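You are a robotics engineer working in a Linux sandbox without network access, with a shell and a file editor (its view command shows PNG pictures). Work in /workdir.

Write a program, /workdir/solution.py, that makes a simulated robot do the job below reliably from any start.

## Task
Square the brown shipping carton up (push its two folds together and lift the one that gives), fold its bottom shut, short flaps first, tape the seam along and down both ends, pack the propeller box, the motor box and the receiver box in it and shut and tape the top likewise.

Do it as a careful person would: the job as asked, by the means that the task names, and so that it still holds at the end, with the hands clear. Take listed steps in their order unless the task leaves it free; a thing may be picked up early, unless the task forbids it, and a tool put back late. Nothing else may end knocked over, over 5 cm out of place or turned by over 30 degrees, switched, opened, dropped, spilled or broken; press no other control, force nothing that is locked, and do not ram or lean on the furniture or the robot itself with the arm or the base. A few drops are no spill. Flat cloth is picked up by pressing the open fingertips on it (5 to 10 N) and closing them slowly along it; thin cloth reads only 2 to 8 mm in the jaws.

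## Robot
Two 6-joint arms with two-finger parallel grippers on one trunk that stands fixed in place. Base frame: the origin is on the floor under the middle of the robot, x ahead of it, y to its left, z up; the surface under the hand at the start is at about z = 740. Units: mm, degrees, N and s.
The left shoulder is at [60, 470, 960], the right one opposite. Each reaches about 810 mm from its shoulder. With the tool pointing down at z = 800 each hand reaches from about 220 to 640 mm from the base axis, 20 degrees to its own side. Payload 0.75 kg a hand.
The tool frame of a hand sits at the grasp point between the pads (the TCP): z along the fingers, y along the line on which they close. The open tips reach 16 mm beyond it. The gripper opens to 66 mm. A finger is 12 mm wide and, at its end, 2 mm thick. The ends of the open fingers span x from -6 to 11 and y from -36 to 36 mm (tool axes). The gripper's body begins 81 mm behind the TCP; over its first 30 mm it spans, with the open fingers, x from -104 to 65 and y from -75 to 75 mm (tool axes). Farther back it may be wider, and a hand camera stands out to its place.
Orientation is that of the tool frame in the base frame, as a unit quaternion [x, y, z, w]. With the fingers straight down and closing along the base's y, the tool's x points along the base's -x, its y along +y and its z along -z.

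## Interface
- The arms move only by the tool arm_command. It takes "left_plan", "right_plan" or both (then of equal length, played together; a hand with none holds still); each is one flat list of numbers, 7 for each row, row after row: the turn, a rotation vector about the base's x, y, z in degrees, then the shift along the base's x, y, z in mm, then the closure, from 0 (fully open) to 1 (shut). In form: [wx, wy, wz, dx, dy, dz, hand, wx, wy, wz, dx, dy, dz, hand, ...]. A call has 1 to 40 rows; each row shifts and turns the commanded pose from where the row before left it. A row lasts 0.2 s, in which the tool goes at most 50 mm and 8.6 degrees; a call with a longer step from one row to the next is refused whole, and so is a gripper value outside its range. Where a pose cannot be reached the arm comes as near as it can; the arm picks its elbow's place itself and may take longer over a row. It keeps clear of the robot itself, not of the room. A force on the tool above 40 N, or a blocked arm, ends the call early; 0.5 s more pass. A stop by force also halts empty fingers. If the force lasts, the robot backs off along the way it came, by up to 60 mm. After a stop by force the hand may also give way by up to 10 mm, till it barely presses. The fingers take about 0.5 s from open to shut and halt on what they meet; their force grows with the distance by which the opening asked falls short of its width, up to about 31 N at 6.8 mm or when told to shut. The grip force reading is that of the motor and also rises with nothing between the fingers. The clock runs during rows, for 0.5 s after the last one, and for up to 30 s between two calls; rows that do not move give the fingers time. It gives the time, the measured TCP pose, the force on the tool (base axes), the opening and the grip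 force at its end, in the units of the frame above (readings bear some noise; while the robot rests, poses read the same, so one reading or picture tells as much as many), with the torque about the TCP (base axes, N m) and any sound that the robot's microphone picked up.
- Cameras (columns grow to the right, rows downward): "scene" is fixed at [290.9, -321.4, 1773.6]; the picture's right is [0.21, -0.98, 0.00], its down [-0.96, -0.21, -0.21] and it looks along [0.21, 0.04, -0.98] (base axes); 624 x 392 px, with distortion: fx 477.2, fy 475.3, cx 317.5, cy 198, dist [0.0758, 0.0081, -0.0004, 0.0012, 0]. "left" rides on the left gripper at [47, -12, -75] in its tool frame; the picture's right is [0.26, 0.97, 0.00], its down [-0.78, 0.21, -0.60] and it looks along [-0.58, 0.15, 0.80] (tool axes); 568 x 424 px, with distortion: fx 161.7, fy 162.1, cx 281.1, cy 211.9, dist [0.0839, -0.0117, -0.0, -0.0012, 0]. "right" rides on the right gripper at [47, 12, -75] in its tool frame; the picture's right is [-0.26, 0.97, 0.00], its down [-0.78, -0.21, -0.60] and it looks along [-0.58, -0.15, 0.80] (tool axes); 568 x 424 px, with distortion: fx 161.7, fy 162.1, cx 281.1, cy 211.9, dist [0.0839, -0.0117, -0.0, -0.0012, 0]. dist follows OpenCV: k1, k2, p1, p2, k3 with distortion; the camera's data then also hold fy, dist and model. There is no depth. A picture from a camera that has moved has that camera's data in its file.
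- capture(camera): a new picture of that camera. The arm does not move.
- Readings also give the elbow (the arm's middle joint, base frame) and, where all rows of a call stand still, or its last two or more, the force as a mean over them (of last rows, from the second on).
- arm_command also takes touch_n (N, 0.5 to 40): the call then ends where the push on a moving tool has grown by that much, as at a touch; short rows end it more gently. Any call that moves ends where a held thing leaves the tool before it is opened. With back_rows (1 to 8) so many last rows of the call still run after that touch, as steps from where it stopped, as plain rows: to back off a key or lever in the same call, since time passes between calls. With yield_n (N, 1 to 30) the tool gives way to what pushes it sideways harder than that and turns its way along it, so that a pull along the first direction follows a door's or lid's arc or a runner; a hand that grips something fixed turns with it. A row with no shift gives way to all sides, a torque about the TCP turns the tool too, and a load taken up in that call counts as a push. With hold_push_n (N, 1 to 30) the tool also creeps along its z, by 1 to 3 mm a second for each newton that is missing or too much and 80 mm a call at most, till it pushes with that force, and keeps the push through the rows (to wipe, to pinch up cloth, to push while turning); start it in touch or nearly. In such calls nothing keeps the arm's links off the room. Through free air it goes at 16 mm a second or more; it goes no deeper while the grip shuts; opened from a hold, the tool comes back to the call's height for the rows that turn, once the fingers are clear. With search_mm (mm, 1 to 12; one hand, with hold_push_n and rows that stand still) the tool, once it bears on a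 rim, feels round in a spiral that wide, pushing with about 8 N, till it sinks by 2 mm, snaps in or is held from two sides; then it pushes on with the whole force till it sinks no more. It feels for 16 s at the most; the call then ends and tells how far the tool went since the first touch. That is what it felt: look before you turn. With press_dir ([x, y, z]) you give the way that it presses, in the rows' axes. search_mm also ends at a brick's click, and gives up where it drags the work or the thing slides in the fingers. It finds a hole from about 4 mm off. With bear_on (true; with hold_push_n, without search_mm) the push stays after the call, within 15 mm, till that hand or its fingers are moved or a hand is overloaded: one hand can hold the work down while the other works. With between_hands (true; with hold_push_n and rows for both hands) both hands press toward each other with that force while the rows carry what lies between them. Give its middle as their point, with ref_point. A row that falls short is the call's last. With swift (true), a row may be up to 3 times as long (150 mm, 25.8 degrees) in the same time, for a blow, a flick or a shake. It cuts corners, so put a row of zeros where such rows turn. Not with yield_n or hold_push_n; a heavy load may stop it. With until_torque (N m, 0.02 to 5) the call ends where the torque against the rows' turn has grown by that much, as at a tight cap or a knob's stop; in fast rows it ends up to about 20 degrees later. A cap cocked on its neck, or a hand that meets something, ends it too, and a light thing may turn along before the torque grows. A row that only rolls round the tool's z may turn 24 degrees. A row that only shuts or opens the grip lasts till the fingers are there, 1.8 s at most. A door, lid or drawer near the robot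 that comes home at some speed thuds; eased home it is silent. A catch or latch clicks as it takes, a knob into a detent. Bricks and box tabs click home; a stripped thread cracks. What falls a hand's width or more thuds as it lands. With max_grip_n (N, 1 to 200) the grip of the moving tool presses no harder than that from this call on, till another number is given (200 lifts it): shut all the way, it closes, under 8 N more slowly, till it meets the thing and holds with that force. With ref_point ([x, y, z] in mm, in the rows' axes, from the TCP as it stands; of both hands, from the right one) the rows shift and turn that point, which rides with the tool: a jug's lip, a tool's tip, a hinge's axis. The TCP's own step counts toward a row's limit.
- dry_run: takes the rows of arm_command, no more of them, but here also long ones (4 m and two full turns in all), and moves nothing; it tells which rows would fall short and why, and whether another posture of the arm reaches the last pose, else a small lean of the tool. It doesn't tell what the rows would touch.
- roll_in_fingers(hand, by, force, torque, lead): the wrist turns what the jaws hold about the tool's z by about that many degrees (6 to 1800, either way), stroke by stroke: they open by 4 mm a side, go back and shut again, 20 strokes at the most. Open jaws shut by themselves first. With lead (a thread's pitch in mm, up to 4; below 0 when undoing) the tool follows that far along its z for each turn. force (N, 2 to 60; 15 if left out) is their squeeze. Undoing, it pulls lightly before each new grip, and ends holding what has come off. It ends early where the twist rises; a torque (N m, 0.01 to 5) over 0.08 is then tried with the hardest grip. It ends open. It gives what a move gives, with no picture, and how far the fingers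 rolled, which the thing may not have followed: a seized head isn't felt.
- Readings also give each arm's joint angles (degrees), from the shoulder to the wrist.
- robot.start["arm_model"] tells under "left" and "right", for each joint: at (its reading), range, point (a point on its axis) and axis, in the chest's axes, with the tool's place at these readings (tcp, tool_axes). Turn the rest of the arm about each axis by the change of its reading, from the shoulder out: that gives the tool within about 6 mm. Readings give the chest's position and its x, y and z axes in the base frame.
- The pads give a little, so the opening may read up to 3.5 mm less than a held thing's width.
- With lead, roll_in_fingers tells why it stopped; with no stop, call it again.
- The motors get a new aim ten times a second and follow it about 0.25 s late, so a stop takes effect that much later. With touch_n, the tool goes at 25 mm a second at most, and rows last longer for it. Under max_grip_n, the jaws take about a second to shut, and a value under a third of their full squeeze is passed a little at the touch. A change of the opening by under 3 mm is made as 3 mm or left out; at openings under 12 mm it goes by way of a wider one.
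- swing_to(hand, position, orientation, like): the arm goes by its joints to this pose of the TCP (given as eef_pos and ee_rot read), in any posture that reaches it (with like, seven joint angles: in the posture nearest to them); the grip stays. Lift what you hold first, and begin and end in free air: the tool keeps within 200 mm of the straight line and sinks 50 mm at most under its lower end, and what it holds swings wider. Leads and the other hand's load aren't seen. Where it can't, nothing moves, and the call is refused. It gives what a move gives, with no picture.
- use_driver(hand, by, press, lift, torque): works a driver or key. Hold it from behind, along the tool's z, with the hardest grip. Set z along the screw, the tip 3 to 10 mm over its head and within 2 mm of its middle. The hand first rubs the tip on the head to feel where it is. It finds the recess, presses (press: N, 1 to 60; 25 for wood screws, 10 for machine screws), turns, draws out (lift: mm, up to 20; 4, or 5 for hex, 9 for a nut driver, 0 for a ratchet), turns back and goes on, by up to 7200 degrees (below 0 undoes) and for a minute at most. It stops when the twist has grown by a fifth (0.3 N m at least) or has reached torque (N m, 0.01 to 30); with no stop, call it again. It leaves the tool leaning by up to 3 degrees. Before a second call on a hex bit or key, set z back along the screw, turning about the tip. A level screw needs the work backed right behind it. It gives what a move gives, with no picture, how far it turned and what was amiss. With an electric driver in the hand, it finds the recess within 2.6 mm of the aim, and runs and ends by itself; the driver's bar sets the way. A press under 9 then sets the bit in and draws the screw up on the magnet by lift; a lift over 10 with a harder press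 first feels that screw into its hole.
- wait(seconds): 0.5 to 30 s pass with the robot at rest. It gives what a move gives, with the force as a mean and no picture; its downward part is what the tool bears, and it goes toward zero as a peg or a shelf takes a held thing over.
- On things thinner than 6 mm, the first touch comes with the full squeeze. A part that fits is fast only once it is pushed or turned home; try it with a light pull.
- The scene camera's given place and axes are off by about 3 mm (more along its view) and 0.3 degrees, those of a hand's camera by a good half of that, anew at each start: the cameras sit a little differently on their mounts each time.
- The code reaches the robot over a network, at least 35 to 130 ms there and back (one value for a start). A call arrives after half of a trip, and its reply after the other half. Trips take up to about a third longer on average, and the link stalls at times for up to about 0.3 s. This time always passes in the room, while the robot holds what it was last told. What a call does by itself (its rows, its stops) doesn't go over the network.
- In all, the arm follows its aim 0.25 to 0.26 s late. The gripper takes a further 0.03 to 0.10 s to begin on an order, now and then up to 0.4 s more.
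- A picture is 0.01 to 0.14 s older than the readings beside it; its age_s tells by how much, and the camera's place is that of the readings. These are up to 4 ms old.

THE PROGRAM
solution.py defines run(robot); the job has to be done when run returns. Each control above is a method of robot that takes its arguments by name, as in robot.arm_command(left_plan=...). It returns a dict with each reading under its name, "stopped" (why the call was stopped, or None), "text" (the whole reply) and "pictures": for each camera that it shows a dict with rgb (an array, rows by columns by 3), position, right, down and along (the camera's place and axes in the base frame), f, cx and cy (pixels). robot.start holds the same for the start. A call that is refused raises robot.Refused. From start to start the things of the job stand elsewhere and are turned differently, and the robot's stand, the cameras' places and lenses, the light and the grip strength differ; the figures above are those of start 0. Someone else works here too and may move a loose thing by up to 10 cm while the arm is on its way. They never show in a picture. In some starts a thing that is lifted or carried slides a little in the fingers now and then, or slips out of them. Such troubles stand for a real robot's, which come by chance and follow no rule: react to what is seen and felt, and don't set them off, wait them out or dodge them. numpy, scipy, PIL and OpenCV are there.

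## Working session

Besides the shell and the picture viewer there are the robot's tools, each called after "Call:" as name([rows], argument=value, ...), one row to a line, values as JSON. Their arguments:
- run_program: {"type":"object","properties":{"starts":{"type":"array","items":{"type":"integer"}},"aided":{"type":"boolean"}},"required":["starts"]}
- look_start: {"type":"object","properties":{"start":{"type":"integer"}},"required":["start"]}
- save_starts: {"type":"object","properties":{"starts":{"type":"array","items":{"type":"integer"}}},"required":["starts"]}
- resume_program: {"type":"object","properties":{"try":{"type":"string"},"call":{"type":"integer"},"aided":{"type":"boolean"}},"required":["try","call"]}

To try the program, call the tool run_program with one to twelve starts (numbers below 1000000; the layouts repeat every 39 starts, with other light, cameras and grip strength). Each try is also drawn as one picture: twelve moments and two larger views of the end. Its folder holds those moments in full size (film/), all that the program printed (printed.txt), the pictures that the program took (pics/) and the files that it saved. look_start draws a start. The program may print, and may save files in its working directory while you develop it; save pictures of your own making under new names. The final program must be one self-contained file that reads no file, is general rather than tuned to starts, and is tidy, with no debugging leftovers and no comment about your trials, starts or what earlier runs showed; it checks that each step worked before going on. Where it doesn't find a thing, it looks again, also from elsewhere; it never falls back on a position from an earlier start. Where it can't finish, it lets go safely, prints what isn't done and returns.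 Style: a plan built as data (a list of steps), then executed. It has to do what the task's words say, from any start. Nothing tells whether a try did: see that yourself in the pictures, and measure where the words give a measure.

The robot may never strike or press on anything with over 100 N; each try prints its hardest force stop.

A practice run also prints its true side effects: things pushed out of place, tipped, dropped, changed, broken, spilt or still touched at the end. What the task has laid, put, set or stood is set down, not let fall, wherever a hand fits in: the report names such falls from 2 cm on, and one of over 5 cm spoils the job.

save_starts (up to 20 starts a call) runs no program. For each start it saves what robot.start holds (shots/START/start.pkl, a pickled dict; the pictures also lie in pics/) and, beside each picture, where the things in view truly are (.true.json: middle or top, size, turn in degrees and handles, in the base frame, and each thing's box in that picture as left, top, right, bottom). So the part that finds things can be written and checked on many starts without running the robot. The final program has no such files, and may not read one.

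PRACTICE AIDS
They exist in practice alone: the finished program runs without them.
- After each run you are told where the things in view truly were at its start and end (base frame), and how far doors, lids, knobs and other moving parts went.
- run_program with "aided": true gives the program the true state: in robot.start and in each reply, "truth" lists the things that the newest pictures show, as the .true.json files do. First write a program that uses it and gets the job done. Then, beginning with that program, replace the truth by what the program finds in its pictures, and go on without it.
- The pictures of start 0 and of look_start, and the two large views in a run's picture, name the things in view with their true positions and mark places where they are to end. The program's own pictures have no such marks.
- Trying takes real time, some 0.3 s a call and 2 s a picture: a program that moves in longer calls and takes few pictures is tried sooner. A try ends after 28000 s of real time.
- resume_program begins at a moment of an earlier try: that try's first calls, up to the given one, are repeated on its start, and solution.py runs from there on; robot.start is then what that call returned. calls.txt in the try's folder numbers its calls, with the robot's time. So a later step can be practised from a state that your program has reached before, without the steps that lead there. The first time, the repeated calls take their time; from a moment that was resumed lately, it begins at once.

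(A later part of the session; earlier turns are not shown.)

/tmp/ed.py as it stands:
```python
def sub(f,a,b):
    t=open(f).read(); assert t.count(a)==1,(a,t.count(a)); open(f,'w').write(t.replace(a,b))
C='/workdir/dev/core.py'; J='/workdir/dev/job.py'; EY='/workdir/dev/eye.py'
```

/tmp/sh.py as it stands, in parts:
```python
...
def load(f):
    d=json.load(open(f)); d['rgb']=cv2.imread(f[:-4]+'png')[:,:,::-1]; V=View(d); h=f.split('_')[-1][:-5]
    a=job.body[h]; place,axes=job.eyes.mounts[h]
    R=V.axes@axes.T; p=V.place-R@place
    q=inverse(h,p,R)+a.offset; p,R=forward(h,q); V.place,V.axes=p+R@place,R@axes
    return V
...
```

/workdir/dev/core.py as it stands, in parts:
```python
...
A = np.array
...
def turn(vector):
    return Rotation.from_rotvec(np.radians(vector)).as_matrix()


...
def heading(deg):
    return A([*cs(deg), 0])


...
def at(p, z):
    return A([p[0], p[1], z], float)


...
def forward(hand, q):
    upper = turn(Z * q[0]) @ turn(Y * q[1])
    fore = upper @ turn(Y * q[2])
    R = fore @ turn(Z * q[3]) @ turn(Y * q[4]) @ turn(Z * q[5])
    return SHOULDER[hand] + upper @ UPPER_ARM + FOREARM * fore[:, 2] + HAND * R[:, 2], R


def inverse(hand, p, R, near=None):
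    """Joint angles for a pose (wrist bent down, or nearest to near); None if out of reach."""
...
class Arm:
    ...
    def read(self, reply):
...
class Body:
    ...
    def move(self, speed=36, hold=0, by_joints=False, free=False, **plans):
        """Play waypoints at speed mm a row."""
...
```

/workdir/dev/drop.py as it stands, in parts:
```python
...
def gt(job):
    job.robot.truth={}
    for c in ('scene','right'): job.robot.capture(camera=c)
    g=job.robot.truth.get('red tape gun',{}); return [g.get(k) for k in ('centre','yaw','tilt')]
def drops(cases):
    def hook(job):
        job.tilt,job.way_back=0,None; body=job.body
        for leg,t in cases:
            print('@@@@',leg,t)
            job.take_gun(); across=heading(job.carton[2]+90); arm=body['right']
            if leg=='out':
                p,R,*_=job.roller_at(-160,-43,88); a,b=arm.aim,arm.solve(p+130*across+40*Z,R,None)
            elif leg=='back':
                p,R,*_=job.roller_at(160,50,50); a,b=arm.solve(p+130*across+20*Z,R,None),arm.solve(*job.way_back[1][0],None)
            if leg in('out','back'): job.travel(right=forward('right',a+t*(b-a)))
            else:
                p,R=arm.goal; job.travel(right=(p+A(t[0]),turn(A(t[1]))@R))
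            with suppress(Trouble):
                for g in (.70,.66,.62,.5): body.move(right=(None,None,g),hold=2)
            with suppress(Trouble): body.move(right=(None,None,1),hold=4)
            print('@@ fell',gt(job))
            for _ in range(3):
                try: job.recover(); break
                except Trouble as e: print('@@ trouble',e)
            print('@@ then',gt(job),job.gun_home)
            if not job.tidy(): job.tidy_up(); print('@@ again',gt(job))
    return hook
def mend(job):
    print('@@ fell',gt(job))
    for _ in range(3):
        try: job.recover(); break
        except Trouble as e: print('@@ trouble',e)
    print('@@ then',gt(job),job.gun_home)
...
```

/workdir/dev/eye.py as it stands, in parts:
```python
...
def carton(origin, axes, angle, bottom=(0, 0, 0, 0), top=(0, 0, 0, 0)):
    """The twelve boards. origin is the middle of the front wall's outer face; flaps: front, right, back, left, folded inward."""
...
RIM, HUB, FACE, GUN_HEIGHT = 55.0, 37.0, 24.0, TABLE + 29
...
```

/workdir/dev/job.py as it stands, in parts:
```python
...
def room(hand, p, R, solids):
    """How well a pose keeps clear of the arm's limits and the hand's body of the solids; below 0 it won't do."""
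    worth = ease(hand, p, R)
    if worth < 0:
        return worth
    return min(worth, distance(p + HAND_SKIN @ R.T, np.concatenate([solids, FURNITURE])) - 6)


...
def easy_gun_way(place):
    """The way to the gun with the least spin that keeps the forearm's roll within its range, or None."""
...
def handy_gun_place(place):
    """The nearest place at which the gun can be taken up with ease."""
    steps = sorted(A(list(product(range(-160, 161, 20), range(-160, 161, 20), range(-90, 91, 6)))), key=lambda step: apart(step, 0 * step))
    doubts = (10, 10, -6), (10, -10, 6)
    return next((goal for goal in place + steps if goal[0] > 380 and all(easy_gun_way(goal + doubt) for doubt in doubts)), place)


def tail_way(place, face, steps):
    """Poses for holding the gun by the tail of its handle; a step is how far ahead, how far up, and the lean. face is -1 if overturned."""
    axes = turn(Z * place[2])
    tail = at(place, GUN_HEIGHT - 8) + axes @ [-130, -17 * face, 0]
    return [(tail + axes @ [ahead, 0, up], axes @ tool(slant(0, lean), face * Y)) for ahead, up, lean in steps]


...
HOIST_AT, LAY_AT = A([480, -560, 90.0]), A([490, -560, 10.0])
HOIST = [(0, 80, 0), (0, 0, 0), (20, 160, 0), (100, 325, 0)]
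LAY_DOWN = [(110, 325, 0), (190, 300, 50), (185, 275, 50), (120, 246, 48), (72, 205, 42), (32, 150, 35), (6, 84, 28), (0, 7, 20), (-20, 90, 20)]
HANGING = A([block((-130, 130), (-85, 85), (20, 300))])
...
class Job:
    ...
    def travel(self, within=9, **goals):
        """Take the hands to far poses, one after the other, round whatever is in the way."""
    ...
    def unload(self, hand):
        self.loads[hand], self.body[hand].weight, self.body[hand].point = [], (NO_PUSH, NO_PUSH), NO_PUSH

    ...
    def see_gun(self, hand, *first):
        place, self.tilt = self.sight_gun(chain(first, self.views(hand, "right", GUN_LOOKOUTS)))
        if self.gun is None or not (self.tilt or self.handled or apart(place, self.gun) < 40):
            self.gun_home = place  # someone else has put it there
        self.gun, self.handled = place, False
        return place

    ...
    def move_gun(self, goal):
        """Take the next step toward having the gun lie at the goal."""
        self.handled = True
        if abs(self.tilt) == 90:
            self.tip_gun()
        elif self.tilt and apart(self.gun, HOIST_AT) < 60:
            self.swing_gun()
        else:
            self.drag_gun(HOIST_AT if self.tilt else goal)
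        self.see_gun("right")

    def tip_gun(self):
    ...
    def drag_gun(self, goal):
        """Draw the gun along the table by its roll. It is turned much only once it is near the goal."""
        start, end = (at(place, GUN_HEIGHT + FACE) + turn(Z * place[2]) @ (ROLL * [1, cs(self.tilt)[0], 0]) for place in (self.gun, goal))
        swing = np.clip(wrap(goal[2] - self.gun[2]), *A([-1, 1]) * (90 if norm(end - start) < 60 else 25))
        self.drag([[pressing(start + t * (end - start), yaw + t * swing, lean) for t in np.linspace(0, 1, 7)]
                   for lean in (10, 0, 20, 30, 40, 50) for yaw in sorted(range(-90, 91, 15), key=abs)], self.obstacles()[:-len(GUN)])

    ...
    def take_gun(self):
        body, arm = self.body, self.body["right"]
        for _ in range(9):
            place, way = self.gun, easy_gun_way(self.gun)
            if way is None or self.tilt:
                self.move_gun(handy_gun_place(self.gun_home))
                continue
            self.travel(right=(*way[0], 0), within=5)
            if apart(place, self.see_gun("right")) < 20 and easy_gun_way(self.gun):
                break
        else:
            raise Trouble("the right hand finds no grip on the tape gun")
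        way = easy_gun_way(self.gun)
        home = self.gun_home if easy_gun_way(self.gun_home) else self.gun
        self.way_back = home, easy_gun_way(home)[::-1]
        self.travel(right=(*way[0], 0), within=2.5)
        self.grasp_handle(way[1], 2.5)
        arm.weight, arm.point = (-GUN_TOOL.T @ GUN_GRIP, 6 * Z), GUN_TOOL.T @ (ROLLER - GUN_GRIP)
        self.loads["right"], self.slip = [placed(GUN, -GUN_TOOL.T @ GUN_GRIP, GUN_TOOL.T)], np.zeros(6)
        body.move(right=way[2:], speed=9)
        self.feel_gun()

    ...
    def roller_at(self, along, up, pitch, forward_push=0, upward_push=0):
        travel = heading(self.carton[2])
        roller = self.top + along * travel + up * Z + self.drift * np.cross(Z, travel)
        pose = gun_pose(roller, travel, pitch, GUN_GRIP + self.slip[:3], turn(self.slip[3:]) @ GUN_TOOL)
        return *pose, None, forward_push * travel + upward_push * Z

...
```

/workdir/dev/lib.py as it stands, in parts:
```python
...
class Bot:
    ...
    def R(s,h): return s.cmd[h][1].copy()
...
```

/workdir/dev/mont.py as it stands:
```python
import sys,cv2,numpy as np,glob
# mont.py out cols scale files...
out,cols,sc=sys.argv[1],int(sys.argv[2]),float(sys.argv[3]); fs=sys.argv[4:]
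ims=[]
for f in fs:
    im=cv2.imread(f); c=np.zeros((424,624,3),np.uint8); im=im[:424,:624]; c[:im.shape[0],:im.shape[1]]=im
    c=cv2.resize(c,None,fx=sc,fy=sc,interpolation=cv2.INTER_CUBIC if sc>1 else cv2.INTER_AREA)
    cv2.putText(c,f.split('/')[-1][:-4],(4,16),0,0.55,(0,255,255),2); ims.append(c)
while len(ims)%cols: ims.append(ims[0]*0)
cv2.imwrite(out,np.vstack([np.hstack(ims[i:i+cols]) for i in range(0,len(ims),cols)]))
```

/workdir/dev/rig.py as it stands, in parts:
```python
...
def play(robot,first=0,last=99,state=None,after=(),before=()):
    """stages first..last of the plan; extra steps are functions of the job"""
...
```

```bash
cd /workdir; awk '/flip \(470/{f=1} f' runs/106*/log.txt | sed -n 28,130p | cut -c1-170
```

```text
[403 668s]  R p[372 -428 930] e[-5 0 3] r[0 0 0] F[1 -1 -6] w66
[404 673s]  R p[235 -442 1051] e[-5 -2 1] r[0 0 0] F[2 2 1] w66
   gun 0 [ 439.2 -518.2  100.3] 0.05 [[464.0, -556.0, 767.0], -50.0, 176]
   gun 180 [ 472. -556.  -52.] 0.91 [[464.0, -556.0, 767.0], -50.0, 176]
[406 677s]  R p[482 -592 868] e[-5 -2 -2] r[0 0 0] F[-7 2 1] w66
[407 678s]  R p[484 -590 820] e[-2 1 -1] r[0 0 0] F[2 -1 4] w66
[408 680s]  R p[487 -588 814] e[0 2 3] r[0 0 0] F[0 0 22] w66
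[409 682s]  R p[482 -520 814] e[-3 4 0] r[0 1 0] F[2 -3 8] w66
[410 683s]  R p[486 -522 871] e[1 2 -2] r[0 0 0] F[1 1 -6] w66
   gun 0 [ 451.3 -494.8  -61. ] 0 [[447.0, -495.0, 767.0], -28.0, 176]
   gun 180 [ 464. -496.  -24.] 0.18 [[447.0, -495.0, 767.0], -28.0, 176]
[412 687s]  R p[240 -441 1056] e[0 -1 6] r[0 -1 0] F[4 1 3] w66
   gun 0 [ 417. -464.  112.] 0 [[447.0, -495.0, 767.0], -28.0, 176]
   gun 180 [ 456. -496.  -32.] 0.79 [[447.0, -495.0, 767.0], -28.0, 176]
   gun 0 [ 417. -464.  112.] 0 [[447.0, -495.0, 767.0], -28.0, 176]
   gun 180 [ 456. -496.  -32.] 0.79 [[447.0, -495.0, 767.0], -28.0, 176]
[415 692s]  R p[476 -517 865] e[-5 6 -6] r[0 1 0] F[-7 0 2] w66
[416 693s]  R p[482 -520 872] e[1 2 1] r[0 0 0] F[-6 1 1] w66
[417 695s]  R p[480 -521 819] e[-1 1 -2] r[0 0 0] F[2 0 3] w66
[418 696s]  R p[482 -521 814] e[1 2 3] r[0 0 0] F[1 0 24] w66
[419 700s]  R p[489 -515 814] e[1 10 0] r[0 1 -1] F[-8 6 20] w66
[420 702s]  R p[492 -525 869] e[4 1 -4] r[0 1 0] F[0 1 -5] w66
   gun 0 [ 457.9 -551.5   -6. ] 0 [[439.0, -541.0, 767.0], 29.0, 176]
   gun 180 [ 456. -536.   32.] 0.22 [[439.0, -541.0, 767.0], 29.0, 176]
[422 707s]  R p[240 -442 1055] e[0 -2 5] r[0 -1 0] F[5 0 3] w66
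   gun 0 [ 405.9 -549.1  161. ] 0 [[439.0, -541.0, 767.0], 29.0, 176]
   gun 180 [ 448. -540.   20.] 0.77 [[439.0, -541.0, 767.0], 29.0, 176]
   gun 0 [ 405.9 -549.1  161. ] 0 [[439.0, -541.0, 767.0], 29.0, 176]
   gun 180 [ 448. -540.   20.] 0.77 [[439.0, -541.0, 767.0], 29.0, 176]
[425 712s]  R p[482 -531 868] e[-1 3 -2] r[0 0 0] F[-7 1 1] w66
[426 713s]  R p[482 -531 818] e[-1 3 -2] r[0 0 0] F[1 0 3] w66
[427 714s]  R p[484 -528 814] e[1 6 3] r[0 0 0] F[-1 1 25] w66
[428 719s]  R p[488 -520 814] e[2 5 0] r[0 0 -1] F[-7 2 18] w66
[429 720s]  R p[487 -526 868] e[1 0 -5] r[0 1 0] F[1 0 -5] w66
   gun 0 [ 500.  -550.7   54. ] 0 [[476.0, -558.0, 767.0], 98.0, 176]
   gun 180 [ 488. -544.   92.] 0.05 [[476.0, -558.0, 767.0], 98.0, 176]
[431 724s]  R p[241 -441 1054] e[1 -1 4] r[0 -1 -1] F[4 1 3] w66
   gun 0 [ 485.8 -594.1 -129. ] 0 [[476.0, -558.0, 767.0], 98.0, 176]
   gun 180 [ 484. -556.   96.] 0.84 [[476.0, -558.0, 767.0], 98.0, 176]
   gun 0 [ 482.9 -594.8 -131. ] 0 [[476.0, -558.0, 767.0], 98.0, 176]
   gun 180 [ 484. -556.   96.] 0.84 [[476.0, -558.0, 767.0], 98.0, 176]
[434 730s]  R p[479 -684 833] e[-1 3 -8] r[0 0 0] F[-9 3 3] w66
[435 731s]  R p[480 -687 837] e[0 0 -4] r[0 0 0] F[2 0 -5] w66
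[436 732s]  R p[480 -688 839] e[0 -1 -2] r[0 0 0] F[8 -4 -4] w66
[437 734s]  R p[479 -688 764] e[-1 -1 3] r[0 0 0] F[1 -1 2] w66
[438 736s]  R p[482 -688 764] e[1 -1 3] r[0 0 0] F[-8 4 2] w22
[439 744s]  R p[473 -589 1087] e[3 -1 1] r[0 0 0] F[2 -2 -8] w22
    truth [430.0, -25.0, 876.0] 159.0 90 
    roller [ 459. -439.  847.] [-172.2  297.6  -84.1] psi 112 cant -16 tcp [-139.  -14.  -16.] slip [115. -15.  -9.]
[441 748s]  R p[476 -582 1090] e[2 -2 4] r[0 0 0] F[-3 0 -5] w22
[443 760s]  R p[367 -604 777] e[2 -5 9] r[-1 -1 -1] F[-10 2 17] w22
[444 762s]  R p[362 -599 770] e[-3 0 2] r[0 0 0] F[1 -1 2] w53
[445 764s]  R p[343 -603 854] e[-2 -1 3] r[0 0 0] F[0 0 -6] w53
   gun 0 [ 489.2 -565.    11.5] 0.89 [[479.0, -568.0, 769.0], 9.0, 0]
   gun 0 [ 489.5 -565.2   11.5] 0.9 [[479.0, -568.0, 769.0], 9.0, 0]
[448 766s]  R p[237 -441 1052] e[-3 -1 2] r[0 -1 0] F[-1 -1 -4] w53
   gun 0 [ 486.1 -563.    10.6] 1.05 [[479.0, -568.0, 769.0], 9.0, 0]
[450 770s]  R p[515 -549 867] e[-4 0 -4] r[0 0 0] F[-8 1 1] w66
[451 771s]  R p[517 -547 818] e[-2 2 -2] r[0 0 0] F[1 0 3] w66
[452 772s]  R p[518 -547 811] e[-1 2 1] r[0 0 0] F[3 0 20] w66
[453 774s]  R p[559 -548 811] e[1 1 0] r[0 0 0] F[-11 1 16] w66
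[454 776s]  R p[559 -549 865] e[1 0 -7] r[0 1 0] F[1 1 -5] w66
   gun 0 [ 532.9 -567.1   15.8] 0.96 [[523.0, -572.0, 769.0], 14.0, 0]
[456 779s]  R p[241 -442 1056] e[1 -2 6] r[0 -1 0] F[4 -1 4] w66
   gun 0 [ 530.3 -566.3   15.5] 1.05 [[523.0, -572.0, 769.0], 14.0, 0]
@@ then [[523.0, -572.0, 769.0], 14.0, 0] [ 527.6 -566.5   16.8]
@@@@ flip (440, -600, 80)
   gun 0 [ 530.2 -566.3   15.5] 1.05 [[523.0, -572.0, 769.0], 14.0, 0]
[461 783s]  R p[407 -614 837] e[-3 4 -4] r[0 0 0] F[-6 2 1] w66
[462 784s]  R p[410 -617 841] e[0 1 0] r[0 0 0] F[-4 2 -2] w66
[463 786s]  R p[409 -617 759] e[-1 1 -2] r[0 0 0] F[2 -1 2] w66
[464 788s]  R p[408 -617 758] e[-1 1 -3] r[0 0 0] F[1 0 0] w20
[465 796s]  R p[508 -589 1086] e[2 2 0] r[0 0 0] F[-14 4 -11] w19
    truth [430.0, -25.0, 876.0] 159.0 90 
    roller [ 559. -487.  835.] [-282.9  307.2  -95.6] psi 108 cant 4 tcp [-131.  -20.   15.] slip [-34. -41.  33.]
[467 800s]  R p[424 -617 1085] e[4 0 -1] r[0 0 0] F[13 -6 1] w19
[468 804s]  R p[432 -539 1062] e[-2 -1 1] r[0 1 -1] F[0 0 -1] w18
@@   [[430.0, -556.0, 922.0], 126.0, 94]
[471 805s]  R p[432 -544 1037] e[-1 -1 1] r[0 1 -1] F[1 -1 0] w18
@@   [[430.0, -561.0, 897.0], 128.0, 94]
[474 807s]  R p[424 -604 1017] e[3 3 10] r[1 3 -4] F[-4 7 9] w20
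@@   [[396.0, -625.0, 879.0], 167.0, 90]
[477 809s]  R p[421 -647 982] e[8 7 16] r[1 2 -5] F[0 4 18] w23
@@   [[366.0, -661.0, 849.0], 163.0, 90]
[480 812s] stopped in row 8 (right hand): the held thing left the tool;thud R p[410 -697 917] e[0 0 0] r[0 0 0] F[1 -1 0] w0
CRASH Traceback (most recent call last):
  File "/workdir/dev/rig.py", line 102, in play
    for f in before: f(job)
                     ~^^^^^
  File "/workdir/dev/drop.py", line 45, in hook
    for w in lay[1:-1]: body.move(right=w,speed=9); print('@@  ',gt(job))
                        ~~~~~~~~~^^^^^^^^^^^^^^^^^
  File "/workdir/dev/core.py", line 257, in move
    raise Trouble(reply["stopped"] or "the way is out of reach")
core.Trouble: stopped in row 8 (right hand): the held thing left the tool; the commanded pose is now the measured one
```

```bash
cd /workdir; cat > /tmp/e3.py <<'EOF'
exec(open('/tmp/ed.py').read())
sub(J,'tail = at(place, GUN_HEIGHT - 8) + axes','tail = at(place, GUN_HEIGHT - 6) + axes')
sub(J,'(6, 84, 28), (0, 7, 20), (-20, 90, 20)]','(6, 84, 28), (0, 14, 20), (-20, 90, 20)]')
sub(J,'''            self.drag_gun(HOIST_AT if self.tilt else goal)
        self.see_gun("right")
''','''            self.drag_gun(HOIST_AT if self.tilt else goal)
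''')
sub(J,'''                self.move_gun(handy_gun_place(self.gun_home))
''','''                self.move_gun(handy_gun_place(self.gun_home))
                self.see_gun(None)
''')
t=open('/workdir/dev/drop.py').read()
a=t.index("            print('@@ fell',gt(job))\n            for _"); b=t.index("    return hook")
t=t[:a]+"            mend(job)\n"+t[b:]
open('/workdir/dev/drop.py','w').write(t)
EOF
python3 /tmp/e3.py; cat > solution.py <<'EOF'
import sys; sys.path.insert(0,'/workdir/dev')
from drop import *
import glob,os
def run(robot): play(robot,99,0,state=os.path.relpath(glob.glob('/workdir/runs/100_start55/7_*.pkl')[0],'/workdir/runs'),before=[drops([('out',.2),('back',.7),('out',.3),('back',.8),('out',.1),('back',.6),('out',.4),('back',.95),('out',.5),('back',.4),('out',.8)])])
EOF
```

```text
(no output)
```

Call:
resume_program(try="100_start55", call=299, aided=true)

```text
start 55: the program ran to its end; ended at 685 s after 89 calls; force stops 0; side effects: spares gun on the floor; picture: runs/107_start55/film.png
truly, at the start (base frame, mm): propeller box middle [420.0, 71.0, 757.0], turned 91.0 degrees; brown shipping carton inside top [401.0, -143.0, 828.0], turned -95.0 degrees; motor box middle [560.0, 254.0, 760.0], turned 120.0 degrees; receiver box middle [617.0, 50.0, 755.0], turned 80.0 degrees; brown shipping carton left bottom flap middle [359.0, -104.0, 749.0], turned to 0.0 degrees (shut 90.0, open 0.0); brown shipping carton front bottom flap middle [352.0, -139.0, 742.0], turned to 0.0 degrees (shut 90.0, open 0.0); brown shipping carton left wall middle [448.0, -112.0, 749.0], turned to 2.0 degrees (shut 90.0, open 0.0); brown shipping carton back bottom flap middle [338.0, -308.0, 752.0], turned to 0.0 degrees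 (shut 90.0, open 0.0); brown shipping carton back wall middle [431.0, -316.0, 752.0], turned to 178.0 degrees (shut 90.0, open 0.0); brown shipping carton left top flap middle [538.0, -120.0, 749.0], turned to 0.0 degrees (shut 90.0, open 0.0); brown shipping carton front top flap middle [539.0, -155.0, 742.0], turned to 0.0 degrees (shut 90.0, open 0.0); brown shipping carton back top flap middle [525.0, -324.0, 752.0], turned to 0.0 degrees (shut 90.0, open 0.0)
truly, at the end (base frame, mm): brown shipping carton middle [433.0, -20.0, 876.0], turned 160.0 degrees; propeller box middle [363.0, 285.0, 757.0], turned 179.0 degrees; brown shipping carton inside top [403.0, -101.0, 921.0], turned 160.0 degrees; motor box middle [491.0, 286.0, 760.0], turned 180.0 degrees; receiver box middle [424.0, 364.0, 755.0], turned 179.0 degrees
truly, parts that move: brown shipping carton left bottom flap turns from 90 (shut) to 0 (open) degrees: 0 at the start, 0 to 91.4 on the way, 91.4 at the end; brown shipping carton front bottom flap turns from 90 (shut) to 0 (open) degrees: 0 at the start, 0 to 90.3 on the way, 90.3 at the end; brown shipping carton left wall turns from 90 (shut) to 0 (open) degrees: 2 at the start, 2 to 87.9 on the way, 87.9 at the end; brown shipping carton back bottom flap turns from 90 (shut) to 0 (open) degrees: 0 at the start, 0 to 90.1 on the way, 90.1 at the end; brown shipping carton back wall turns from 90 (shut) to 0 (open) degrees: 178 at the start, 92.1 to 178 on the way, 92.1 at the end; brown shipping carton left top flap turns from 90 (shut) to 0 (open) degrees: 0 at the start, -0.9 to 0 on the way, -0.9 at the end; brown shipping carton front top flap turns from 90 (shut) to 0 (open) degrees: 0 at the start, 0 to 1.4 on the way, 1.4 at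 the end; brown shipping carton back top flap turns from 90 (shut) to 0 (open) degrees: 0 at the start, -0.4 to 0.4 on the way, -0.4 at the end
```

```bash
cd /workdir; grep -E "^@@|side|CRASH|Error|Trouble|stopped|^ALL" runs/107*/log.txt | cut -c1-160
```

```text
@@@@ out 0.2
@@ fell [[597.0, -618.0, 769.0], 64.0, 0]
@@ then [[518.0, -573.0, 769.0], 26.0, 0] [ 527.6 -566.5   16.8]
@@@@ back 0.7
@@ fell [None, None, None]
@@ trouble the tape gun is not in sight
@@ trouble the tape gun is not in sight
@@ trouble the tape gun is not in sight
@@ then [None, None, None] [ 527.6 -566.5   16.8]
@@@@ out 0.3
CRASH Traceback (most recent call last):
    raise Trouble("the tape gun is not in sight")
core.Trouble: the tape gun is not in sight
```

```bash
cd /workdir; awk '/back 0.7/{f=1} f' runs/107*/log.txt | head -16 | cut -c1-170; cat > /tmp/t4.py <<'EOF'
import sys; sys.path.insert(0,'/workdir/dev')
from rig import *; import job as J,glob
job=pickle.load(open(glob.glob('/workdir/runs/100_start55/7_*.pkl')[0],'rb'))
print(job.edges,job.carton,job.top,job.gun_home)
across=heading(job.carton[2]+90)
def com(p,R): return p+R@(J.GUN_TOOL.T@(A([45,-5,-6.])-J.GUN_GRIP))
way=J.easy_gun_way(job.gun_home)
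for w in way: print('lift',com(*w).round())
p,R,*_=job.roller_at(-160,-43,88); a,b=inverse('right',*way[-1]),inverse('right',p+130*across+40*Z,R)
for t in np.linspace(0,1,6): print('out',com(*forward('right',a+t*(b-a))).round())
for s in J.START_WALL[:1]+J.SEAM[::3]+J.END_WALL+J.CUT[-1:]: print('tape',com(*job.roller_at(*s)[:2]).round())
p,R,*_=job.roller_at(160,50,50); b,a=a,inverse('right',p+130*across+20*Z,R)
for t in np.linspace(0,1,6): print('back',com(*forward('right',a+t*(b-a))).round())
EOF
python3 /tmp/t4.py
```

```text
@@@@ back 0.7
[330 565s]  R p[468 -616 849] e[0 0 -3] r[0 0 0] F[-5 4 2] w66
   gun 0 [ 526.3 -568.7   27.7] 0.96 [[518.0, -573.0, 769.0], 26.0, 0]
[332 566s]  R p[470 -616 850] e[0 2 -2] r[0 0 0] F[-6 5 1] w66
[333 567s]  R p[471 -616 851] e[1 1 -1] r[0 0 0] F[-3 2 0] w66
[334 569s]  R p[488 -609 762] e[0 -1 0] r[0 0 0] F[-5 3 4] w66
[335 571s]  R p[488 -607 762] e[0 1 0] r[0 0 0] F[2 -2 1] w22
[336 576s]  R p[542 -580 963] e[1 0 1] r[0 0 0] F[2 0 -10] w22
      ro [-452  272   61] slip [-4 -0 -5  0  1 -2] 0.60 true [-450  277   59] psi -80 cant 57
[338 590s]  R p[456 -282 994] e[3 -2 10] r[2 0 -2] F[2 0 4] w22
[339 591s]  R p[453 -280 984] e[0 1 0] r[0 0 0] F[-2 -2 2] w22
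[340 592s]  R p[452 -279 982] e[-1 1 -2] r[0 0 0] F[8 1 1] w22
[341 594s] thud R p[450 -277 982] e[-3 3 -2] r[0 0 2] F[3 1 1] w22
[342 595s]  R p[450 -277 982] e[-3 3 -2] r[0 0 2] F[2 0 0] w25
[343 596s]  R p[450 -277 982] e[-3 3 -2] r[0 0 2] F[4 1 -2] w33
[344 598s]  R p[450 -277 982] e[-3 3 -2] r[0 0 2] F[3 -1 0] w0
(np.float64(304.0), np.float64(400.0)) [ 402.5 -100.  -200.5   88.8   90.    90.    90.    90. ] [401.4 -99.9 931. ] [ 527.6 -566.5   16.8]
lift [ 550. -564.  827.]
lift [ 570. -558.  737.]
lift [ 574. -557.  787.]
lift [ 591. -552.  848.]
lift [ 630. -540.  969.]
out [ 630. -540.  969.]
out [ 618. -432.  994.]
out [ 584. -359.  999.]
out [ 557. -321.  997.]
out [ 552. -300. 1006.]
out [ 561. -272. 1034.]
tape [ 583. -142.  994.]
tape [ 464.  -98. 1055.]
tape [ 342.  -52. 1045.]
tape [ 260.  -21. 1038.]
tape [219.  -6. 996.]
tape [219.  -6. 982.]
tape [ 286.  -31. 1011.]
back [ 190. -134. 1115.]
back [ 227. -170.  989.]
back [ 253. -174.  925.]
back [ 350. -169.  922.]
back [ 520. -269.  950.]
back [ 630. -540.  969.]
```

```bash
cd /workdir; for f in $(grep -l "held thing left" runs/0[6-9]*/log.txt runs/100*/log.txt 2>/dev/null); do echo $f; grep -B40 "stopped in row.*held thing left" $f | grep -E "^==|^\[.*held thing" | tail -2 | cut -c1-150; done 2>/dev/null | head -120
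```

```text
runs/081_start31/log.txt
== pack receiver box
[263 478s] stopped in row 4 (left hand): the held thing left the tool;  L p[604 294 825] e[0 0 0] r[0 0 0] F[-3 1 -1] w0
runs/082_start7/log.txt
== take_gun
[168 314s] stopped in row 21 (right hand): the held thing left the toolthud R p[451 -526 940] e[0 0 0] r[0 0 0] F[1 -1 2] w0
runs/083_start2/log.txt
== return_gun
[310 520s] stopped in row 18 (right hand): the held thing left the tool R p[411 -616 829] e[0 0 0] r[0 0 0] F[0 1 0] w0
runs/083_start7/log.txt
== take_gun
[445 906s] stopped in row 8 (right hand): the held thing left the tool; R p[418 -527 828] e[0 0 0] r[0 0 0] F[-1 0 -1] w0
runs/089_start26/log.txt
== clear_table
[32 46s] stopped in row 4 (left hand): the held thing left the tool;  L p[313 136 841] e[0 0 0] r[0 0 0] F[0 1 0] w0
runs/090_start30/log.txt
== pack receiver box
[303 542s] stopped in row 6 (left hand): the held thing left the tool;  L p[561 163 972] e[0 0 0] r[0 0 0] F[2 -2 2] w0
runs/090_start37/log.txt
== take_gun
[389 695s] stopped in row 11 (right hand): the held thing left the tool R p[478 -606 857] e[0 0 0] r[0 0 0] F[2 -1 0] w0
```

```bash
cd /workdir; cat >> dev/drop.py <<'EOF'
def edge_way(x,y,yaw,roll,pitch):
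    axes=turn(Z*yaw)@turn(Y*pitch)@turn(X*roll)
    low=min((axes@J.ROLL)[2]-55,(axes@J.ROLLER)[2]-13); c=A([x,y,TABLE+4-low]); p,R=c+axes@J.GUN_GRIP,axes@J.GUN_TOOL
    out=np.sign(roll)*heading(yaw-90)
    return [(p+60*Z,R),(p,R),(p+60*out,R),(p+60*out+80*Z,R)]
def edges(cases):
    def hook(job):
        job.tilt,job.way_back=0,None; body=job.body
        for c in cases:
            print('@@@@ edge',c); job.take_gun(); way=edge_way(*c)
            job.travel(right=way[0]); body.move(right=way[1],speed=6); job.unload('right')
            for g in (.62,.5,.3,0): body.move(right=(None,None,g),hold=1)
            body.move(right=way[2:],speed=6); mend(job)
    return hook
EOF
cat > /tmp/t3.py <<'EOF'
import sys; sys.path.insert(0,'/workdir/dev')
from drop import *
for c in ((520,-560,20,-90,12),(520,-560,20,90,18),(560,-560,-20,-90,12),(480,-520,50,-90,12),(560,-600,-15,90,18),(500,-560,45,90,18)):
    print(c)
    for p,R in edge_way(*c): q=inverse('right',p,R); print('  ',p.round(),None if q is None else q.round(),round(J.room('right',p,R,J.FURNITURE)))
EOF
python3 /tmp/t3.py
```

```text
(520, -560, 20, -90, 12)
   [ 477. -582.  903.] [ -10.   19.  145. -169.   65. -101.] -9
   [ 477. -582.  843.] [ -10.   34.  142. -170.   78.  -98.] -10
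   [ 456. -526.  843.] [   4.   34.  147. -156.   82.  -97.] 4
   [ 456. -526.  923.] [   4.   12.  150. -153.   65. -106.] 7
(520, -560, 20, 90, 18)
   [ 465. -574.  908.] [-41.  33. 105.  72.  88. 143.] 32
   [ 465. -574.  848.] [-41.  42. 103.  72.  86. 135.] 28
   [ 486. -630.  848.] [-45.  48.  88.  69.  91. 143.] 22
   [ 486. -630.  928.] [-45.  38.  90.  69.  94. 151.] 24
(560, -560, -20, -90, 12)
   [ 513. -549.  903.] [  15.   31.  116.  -97.   74. -131.] 39
   [ 513. -549.  843.] [  15.   41.  114. -100.   76. -123.] 29
   [ 533. -493.  843.] [  22.   44.  105.  -92.   78. -129.] 26
   [ 533. -493.  923.] [  22.   32.  107.  -90.   78. -139.] 36
(480, -520, 50, -90, 12)
   [ 454. -561.  903.] [-32.  19. 146. 136.  69. -87.] 22
   [ 454. -561.  843.] [-32.  34. 143. 139.  79. -96.] 21
   [ 408. -522.  843.] [ -29.   35.  154.  142.   88. -103.] 12
   [ 408. -522.  923.] [-29.   9. 158. 140.  71. -89.] 10
(560, -600, -15, 90, 18)
   [ 507. -580.  908.] [-36.  24. 124. 107.  64. 133.] 42
   [ 507. -580.  848.] [-36.  35. 122. 111.  67. 124.] 35
   [ 492. -638.  848.] [-45.  37. 116. 101.  69. 129.] 33
   [ 492. -638.  928.] [-45.  24. 118.  96.  68. 141.] 34
(500, -560, 45, 90, 18)
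   [ 456. -595.  908.] [-40.  45.  80.  56. 109. 146.] 17
   [ 456. -595.  848.] [-40.  53.  79.  55. 106. 141.] 17
   [ 499. -638.  848.] [-40.  64.  55.  58. 113. 152.] 6
   [ 499. -638.  928.] [-40.  55.  56.  61. 117. 159.] 9
```

```bash
cd /workdir; cat > solution.py <<'EOF'
import sys; sys.path.insert(0,'/workdir/dev')
from drop import *
import glob,os
def run(robot): play(robot,99,0,state=os.path.relpath(glob.glob('/workdir/runs/100_start55/7_*.pkl')[0],'/workdir/runs'),before=[edges([(520,-560,20,90,18),(560,-560,-20,-90,12),(560,-600,-15,90,18),(540,-560,-30,-90,12)])])
EOF
```

```text
(no output)
```

Call:
resume_program(try="100_start55", call=299, aided=true)

```text
start 55: the program ran to its end; ended at 825 s after 144 calls; force stops 0; side effects: none; picture: runs/108_start55/film.png
truly, at the start (base frame, mm): propeller box middle [420.0, 71.0, 757.0], turned 91.0 degrees; brown shipping carton inside top [401.0, -143.0, 828.0], turned -95.0 degrees; motor box middle [560.0, 254.0, 760.0], turned 120.0 degrees; receiver box middle [617.0, 50.0, 755.0], turned 80.0 degrees; brown shipping carton left bottom flap middle [359.0, -104.0, 749.0], turned to 0.0 degrees (shut 90.0, open 0.0); brown shipping carton front bottom flap middle [352.0, -139.0, 742.0], turned to 0.0 degrees (shut 90.0, open 0.0); brown shipping carton left wall middle [448.0, -112.0, 749.0], turned to 2.0 degrees (shut 90.0, open 0.0); brown shipping carton back bottom flap middle [338.0, -308.0, 752.0], turned to 0.0 degrees (shut 90.0, open 0.0); brown shipping carton back wall middle [431.0, -316.0, 752.0], turned to 178.0 degrees (shut 90.0, open 0.0); brown shipping carton left top flap middle [538.0, -120.0, 749.0], turned to 0.0 degrees (shut 90.0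, open 0.0); brown shipping carton front top flap middle [539.0, -155.0, 742.0], turned to 0.0 degrees (shut 90.0, open 0.0); brown shipping carton back top flap middle [525.0, -324.0, 752.0], turned to 0.0 degrees (shut 90.0, open 0.0)
truly, at the end (base frame, mm): brown shipping carton middle [430.0, -25.0, 876.0], turned 159.0 degrees; propeller box middle [363.0, 285.0, 757.0], turned 179.0 degrees; brown shipping carton inside top [399.0, -106.0, 921.0], turned 159.0 degrees; motor box middle [491.0, 286.0, 760.0], turned 180.0 degrees; receiver box middle [424.0, 364.0, 755.0], turned 179.0 degrees; red tape gun middle [586.0, -563.0, 827.0], turned -35.0 degrees
truly, parts that move: brown shipping carton left bottom flap turns from 90 (shut) to 0 (open) degrees: 0 at the start, 0 to 91.4 on the way, 91.4 at the end; brown shipping carton front bottom flap turns from 90 (shut) to 0 (open) degrees: 0 at the start, 0 to 90.3 on the way, 90.3 at the end; brown shipping carton left wall turns from 90 (shut) to 0 (open) degrees: 2 at the start, 2 to 87.9 on the way, 87.9 at the end; brown shipping carton back bottom flap turns from 90 (shut) to 0 (open) degrees: 0 at the start, 0 to 90.1 on the way, 90.1 at the end; brown shipping carton back wall turns from 90 (shut) to 0 (open) degrees: 178 at the start, 92.1 to 178 on the way, 92.1 at the end; brown shipping carton left top flap turns from 90 (shut) to 0 (open) degrees: 0 at the start, -0.9 to 0 on the way, -0.9 at the end; brown shipping carton front top flap turns from 90 (shut) to 0 (open) degrees: 0 at the start, 0 to 1.2 on the way, 1.2 at the end; brown shipping carton back top flap turns from 90 (shut) to 0 (open) degrees: 0 at the start, 0 to 0.4 on the way, 0.4 at the end
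```

```bash
cd /workdir; grep -E "^@@|side|CRASH|Error|Trouble|stopped|^ALL" runs/108*/log.txt | cut -c1-160
```

```text
@@@@ edge (520, -560, 20, 90, 18)
@@ fell [[537.0, -743.0, 817.0], -72.0, 42]
@@ then [[515.0, -560.0, 769.0], -4.0, 0] [ 527.6 -566.5   16.8]
@@@@ edge (560, -560, -20, -90, 12)
@@ fell [[571.0, -552.0, 824.0], -35.0, 90]
@@ trouble the tape gun is not in sight
@@ trouble the tape gun is not in sight
@@ trouble the tape gun is not in sight
@@ then [[586.0, -563.0, 827.0], -35.0, 90] [ 527.6 -566.5   16.8]
@@@@ edge (560, -600, -15, 90, 18)
CRASH Traceback (most recent call last):
    raise Trouble("the tape gun is not in sight")
core.Trouble: the tape gun is not in sight
```

```bash
cd /workdir; cut -c1-190 runs/108*/log.txt | sed -n 1,200p | grep -vE "^   gun (0|180) .* 0(\.[012][0-9]?)? \[" | head -100; python3 dev/mont.py v/a.png 3 0.9 runs/108_start55/film/0[2-9]*.png runs/108_start55/film/11*.png
```

```text
@@@@ edge (520, -560, 20, 90, 18)
[300 514s]  R p[464 -601 849] e[-1 1 -3] r[0 1 0] F[-6 2 2] w66
   gun 0 [ 529.1 -563.4   17.8] 0.96 [[520.0, -569.0, 769.0], 16.0, 0]
[302 515s]  R p[465 -601 849] e[-1 0 -3] r[0 0 0] F[1 0 -5] w66
[303 516s]  R p[466 -601 851] e[0 0 -1] r[0 0 0] F[1 1 -6] w66
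[304 518s]  R p[481 -596 758] e[-4 0 -4] r[0 0 0] F[-6 3 4] w66
[305 519s]  R p[484 -595 760] e[-1 1 -2] r[0 0 0] F[2 -2 -5] w66
[306 521s]  R p[484 -596 761] e[-1 0 -1] r[0 0 0] F[-1 0 -1] w22
[307 526s]  R p[543 -578 963] e[1 -1 1] r[0 0 0] F[3 -3 -10] w22
      ro [-472  298   63] slip [-4 -0 -5  0  1 -2] 0.55 true [-470  304   63] psi -81 cant 57
[309 530s]  R p[468 -574 910] e[2 -1 2] r[0 1 -1] F[-6 6 -1] w22
[310 533s]  R p[465 -575 849] e[0 -1 1] r[0 1 0] F[-7 5 1] w22
[311 534s]  R p[463 -573 844] e[-2 0 -4] r[-1 0 0] F[2 -1 0] w25
[312 535s]  R p[461 -572 842] e[-4 1 -6] r[0 1 0] F[2 -2 -1] w34
[313 536s]  R p[462 -572 842] e[-4 1 -6] r[0 1 0] F[2 -1 -1] w47
[314 537s]  R p[461 -572 842] e[-4 1 -6] r[0 1 0] F[-1 1 0] w66
[315 543s]  R p[484 -628 920] e[-2 2 -8] r[0 1 0] F[1 0 -6] w66
@@ fell [[537.0, -743.0, 817.0], -72.0, 42]
[318 544s]  R p[482 -627 916] e[-2 1 -5] r[0 0 0] F[0 -1 2] w66
[319 546s]  R p[471 -648 971] e[-1 1 -5] r[0 0 0] F[2 -1 -6] w66
[320 554s]  R p[239 -440 1053] e[-1 0 3] r[0 0 1] F[4 1 4] w66
   gun 0 [ 524.6 -737.5  -71. ] 1.0 [[514.0, -741.0, 769.0], -72.0, 0]
[322 559s]  R p[538 -773 863] e[-3 -2 -7] r[0 1 0] F[-10 6 0] w66
[323 560s]  R p[541 -768 819] e[0 2 -1] r[0 0 0] F[0 0 3] w66
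[324 561s]  R p[542 -769 812] e[1 2 2] r[0 0 0] F[6 -3 16] w66
[325 566s]  R p[558 -544 811] e[-1 5 -1] r[0 0 1] F[7 -4 9] w66
[326 567s]  R p[556 -548 868] e[-3 1 -4] r[0 0 0] F[2 0 -5] w66
[327 571s]  R p[236 -437 1053] e[-4 3 3] r[0 -1 0] F[5 1 4] w66
   gun 0 [ 533.7 -521.3  -48.4] 1.03 [[525.0, -526.0, 769.0], -50.0, 0]
[329 574s]  R p[558 -547 866] e[-4 -2 -4] r[0 0 0] F[-8 2 1] w66
[330 576s]  R p[561 -545 817] e[0 -1 -3] r[0 0 0] F[0 0 2] w66
[331 577s]  R p[563 -544 811] e[1 0 1] r[0 0 0] F[0 0 18] w66
[332 581s]  R p[561 -554 812] e[1 -2 0] r[0 0 -2] F[-7 3 13] w66
[333 583s]  R p[562 -550 868] e[1 1 -3] r[0 0 0] F[0 -1 -5] w66
[334 586s]  R p[240 -440 1055] e[0 0 5] r[0 -1 0] F[4 0 3] w66
   gun 0 [ 528.5 -533.5  -35.5] 1.03 [[520.0, -538.0, 769.0], -37.0, 0]
[336 590s]  R p[561 -548 866] e[0 1 -5] r[0 0 0] F[-10 2 2] w66
[337 592s]  R p[560 -549 817] e[-1 1 -3] r[0 1 0] F[2 0 3] w66
[338 593s]  R p[560 -548 812] e[0 1 1] r[0 0 0] F[-2 0 17] w66
[339 596s]  R p[560 -549 812] e[0 2 0] r[0 0 -1] F[-6 0 14] w66
[340 598s]  R p[560 -550 869] e[0 0 -3] r[0 1 0] F[2 0 -6] w66
[341 601s]  R p[238 -440 1053] e[-2 0 3] r[0 -1 0] F[5 0 3] w66
   gun 0 [ 537.6 -537.5  -28.4] 1.04 [[529.0, -543.0, 769.0], -30.0, 0]
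[343 605s]  R p[571 -549 868] e[0 0 -2] r[0 0 0] F[-10 2 1] w66
[344 606s]  R p[570 -549 818] e[-2 0 -2] r[0 0 0] F[2 -1 3] w66
[345 608s]  R p[571 -549 812] e[-1 0 1] r[0 0 0] F[5 -2 20] w66
[346 611s]  R p[563 -546 812] e[4 4 0] r[0 0 -1] F[0 2 13] w65
[347 613s]  R p[559 -548 865] e[-1 2 -6] r[0 0 0] F[1 0 -6] w66
[348 616s]  R p[239 -439 1054] e[-1 1 4] r[0 -1 0] F[4 0 3] w66
   gun 0 [ 537.8 -539.2  -25.7] 1.05 [[529.0, -545.0, 769.0], -27.0, 0]
[350 620s]  R p[570 -549 866] e[-2 0 -4] r[0 0 0] F[-10 2 0] w66
[351 621s]  R p[571 -549 816] e[-1 0 -4] r[0 0 0] F[2 -1 3] w66
[352 622s]  R p[570 -546 816] e[-2 3 -5] r[0 1 0] F[9 -1 -4] w66
[353 623s]  R p[571 -547 816] e[-1 1 -5] r[0 1 0] F[10 -2 -4] w66
[354 624s]  R p[571 -548 811] e[-1 1 1] r[0 0 0] F[4 0 13] w66
[355 628s]  R p[560 -546 812] e[1 5 0] r[0 0 -1] F[-5 3 10] w66
[356 629s]  R p[559 -548 871] e[0 2 0] r[0 0 0] F[1 0 -5] w66
[357 633s]  R p[238 -440 1057] e[-2 0 7] r[0 -2 0] F[4 0 2] w66
   gun 0 [ 520.5 -547.1  -17.9] 1.04 [[512.0, -552.0, 769.0], -19.0, 0]
[359 636s]  R p[553 -553 861] e[-3 -2 -10] r[0 1 0] F[-9 2 1] w66
[360 638s]  R p[554 -552 867] e[-2 0 -4] r[0 1 0] F[2 -1 -5] w66
[361 639s]  R p[556 -552 821] e[1 -1 0] r[0 0 0] F[2 -2 3] w66
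[362 640s]  R p[555 -552 812] e[-1 -1 1] r[0 0 0] F[1 0 17] w66
[363 644s]  R p[561 -544 812] e[2 6 0] r[0 0 -1] F[-4 3 9] w66
[364 645s]  R p[558 -553 869] e[-1 -3 -3] r[-1 0 0] F[1 0 -5] w66
[365 649s]  R p[239 -442 1054] e[-1 -2 4] r[0 -1 0] F[3 0 3] w66
   gun 0 [ 516.1 -548.4  -15.9] 1.05 [[508.0, -554.0, 769.0], -17.0, 0]
[367 652s]  R p[550 -551 869] e[-2 0 -1] r[0 0 0] F[-8 2 1] w66
[368 654s]  R p[550 -551 818] e[-2 0 -2] r[0 0 0] F[1 0 4] w66
[369 655s]  R p[551 -551 812] e[-1 0 1] r[0 0 0] F[0 0 20] w66
[370 658s]  R p[562 -546 812] e[3 4 0] r[0 0 -1] F[-4 2 12] w66
[371 660s]  R p[558 -547 867] e[-1 3 -4] r[0 1 0] F[0 1 -6] w66
[372 663s]  R p[240 -441 1055] e[0 -1 5] r[0 -1 0] F[4 0 2] w66
   gun 0 [ 526.2 -550.7   -9.2] 1.05 [[518.0, -556.0, 769.0], -11.0, 0]
[374 667s]  R p[560 -547 866] e[-2 3 -4] r[0 0 0] F[-9 2 1] w66
[375 668s]  R p[561 -547 817] e[-1 2 -4] r[0 1 0] F[0 0 3] w66
[376 669s]  R p[561 -547 816] e[0 2 -4] r[0 0 0] F[9 -2 -3] w66
[377 670s]  R p[560 -548 817] e[-2 1 -4] r[0 1 0] F[5 -1 -5] w66
[378 672s]  R p[561 -549 811] e[0 0 1] r[0 0 0] F[2 0 12] w66
[379 674s]  R p[561 -546 812] e[2 3 0] r[0 0 -1] F[-3 3 8] w66
[380 675s]  R p[560 -552 871] e[1 -2 0] r[0 0 0] F[1 0 -6] w66
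[381 679s]  R p[241 -441 1056] e[1 -1 6] r[0 -1 0] F[4 0 3] w66
@@ then [[515.0, -560.0, 769.0], -4.0, 0] [ 527.6 -566.5   16.8]
@@@@ edge (560, -560, -20, -90, 12)
[384 686s]  R p[449 -559 848] e[-4 2 -4] r[0 1 0] F[1 -1 4] w66
[385 687s]  R p[453 -561 851] e[1 0 -1] r[0 0 0] F[0 1 -3] w66
   gun 0 [ 525.  -554.3   -1.9] 0.98 [[515.0, -560.0, 769.0], -4.0, 0]
[387 688s]  R p[452 -572 852] e[-1 -1 0] r[0 0 0] F[-4 2 -1] w66
[388 690s]  R p[471 -569 761] e[-2 0 -1] r[0 1 0] F[-5 2 5] w66
[389 692s]  R p[472 -569 761] e[-1 0 -1] r[0 0 0] F[-2 0 1] w22
[390 697s]  R p[533 -564 959] e[1 1 -3] r[0 0 1] F[3 -1 -10] w22
      ro [-477  329   59] slip [-6 -0 -6  1  2 -2] 0.49 true [-472  333   61] psi -104 cant 57
[393 712s]  R p[512 -547 902] e[-1 2 -1] r[0 1 1] F[0 -1 -1] w22
[394 715s]  R p[514 -548 843] e[1 2 0] r[0 1 1] F[-6 -1 3] w22
[395 716s]  R p[510 -549 837] e[-3 0 -6] r[0 1 0] F[1 1 1] w25
[396 717s]  R p[510 -549 836] e[-3 0 -7] r[1 1 0] F[2 1 1] w33
[397 718s]  R p[509 -549 836] e[-3 0 -7] r[1 1 0] F[2 1 1] w46
[398 719s]  R p[509 -549 835] e[-4 0 -7] r[1 1 0] F[4 2 -1] w66
[399 725s]  R p[531 -492 916] e[-3 1 -6] r[1 1 0] F[7 3 -6] w66
@@ fell [[571.0, -552.0, 824.0], -35.0, 90]
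```

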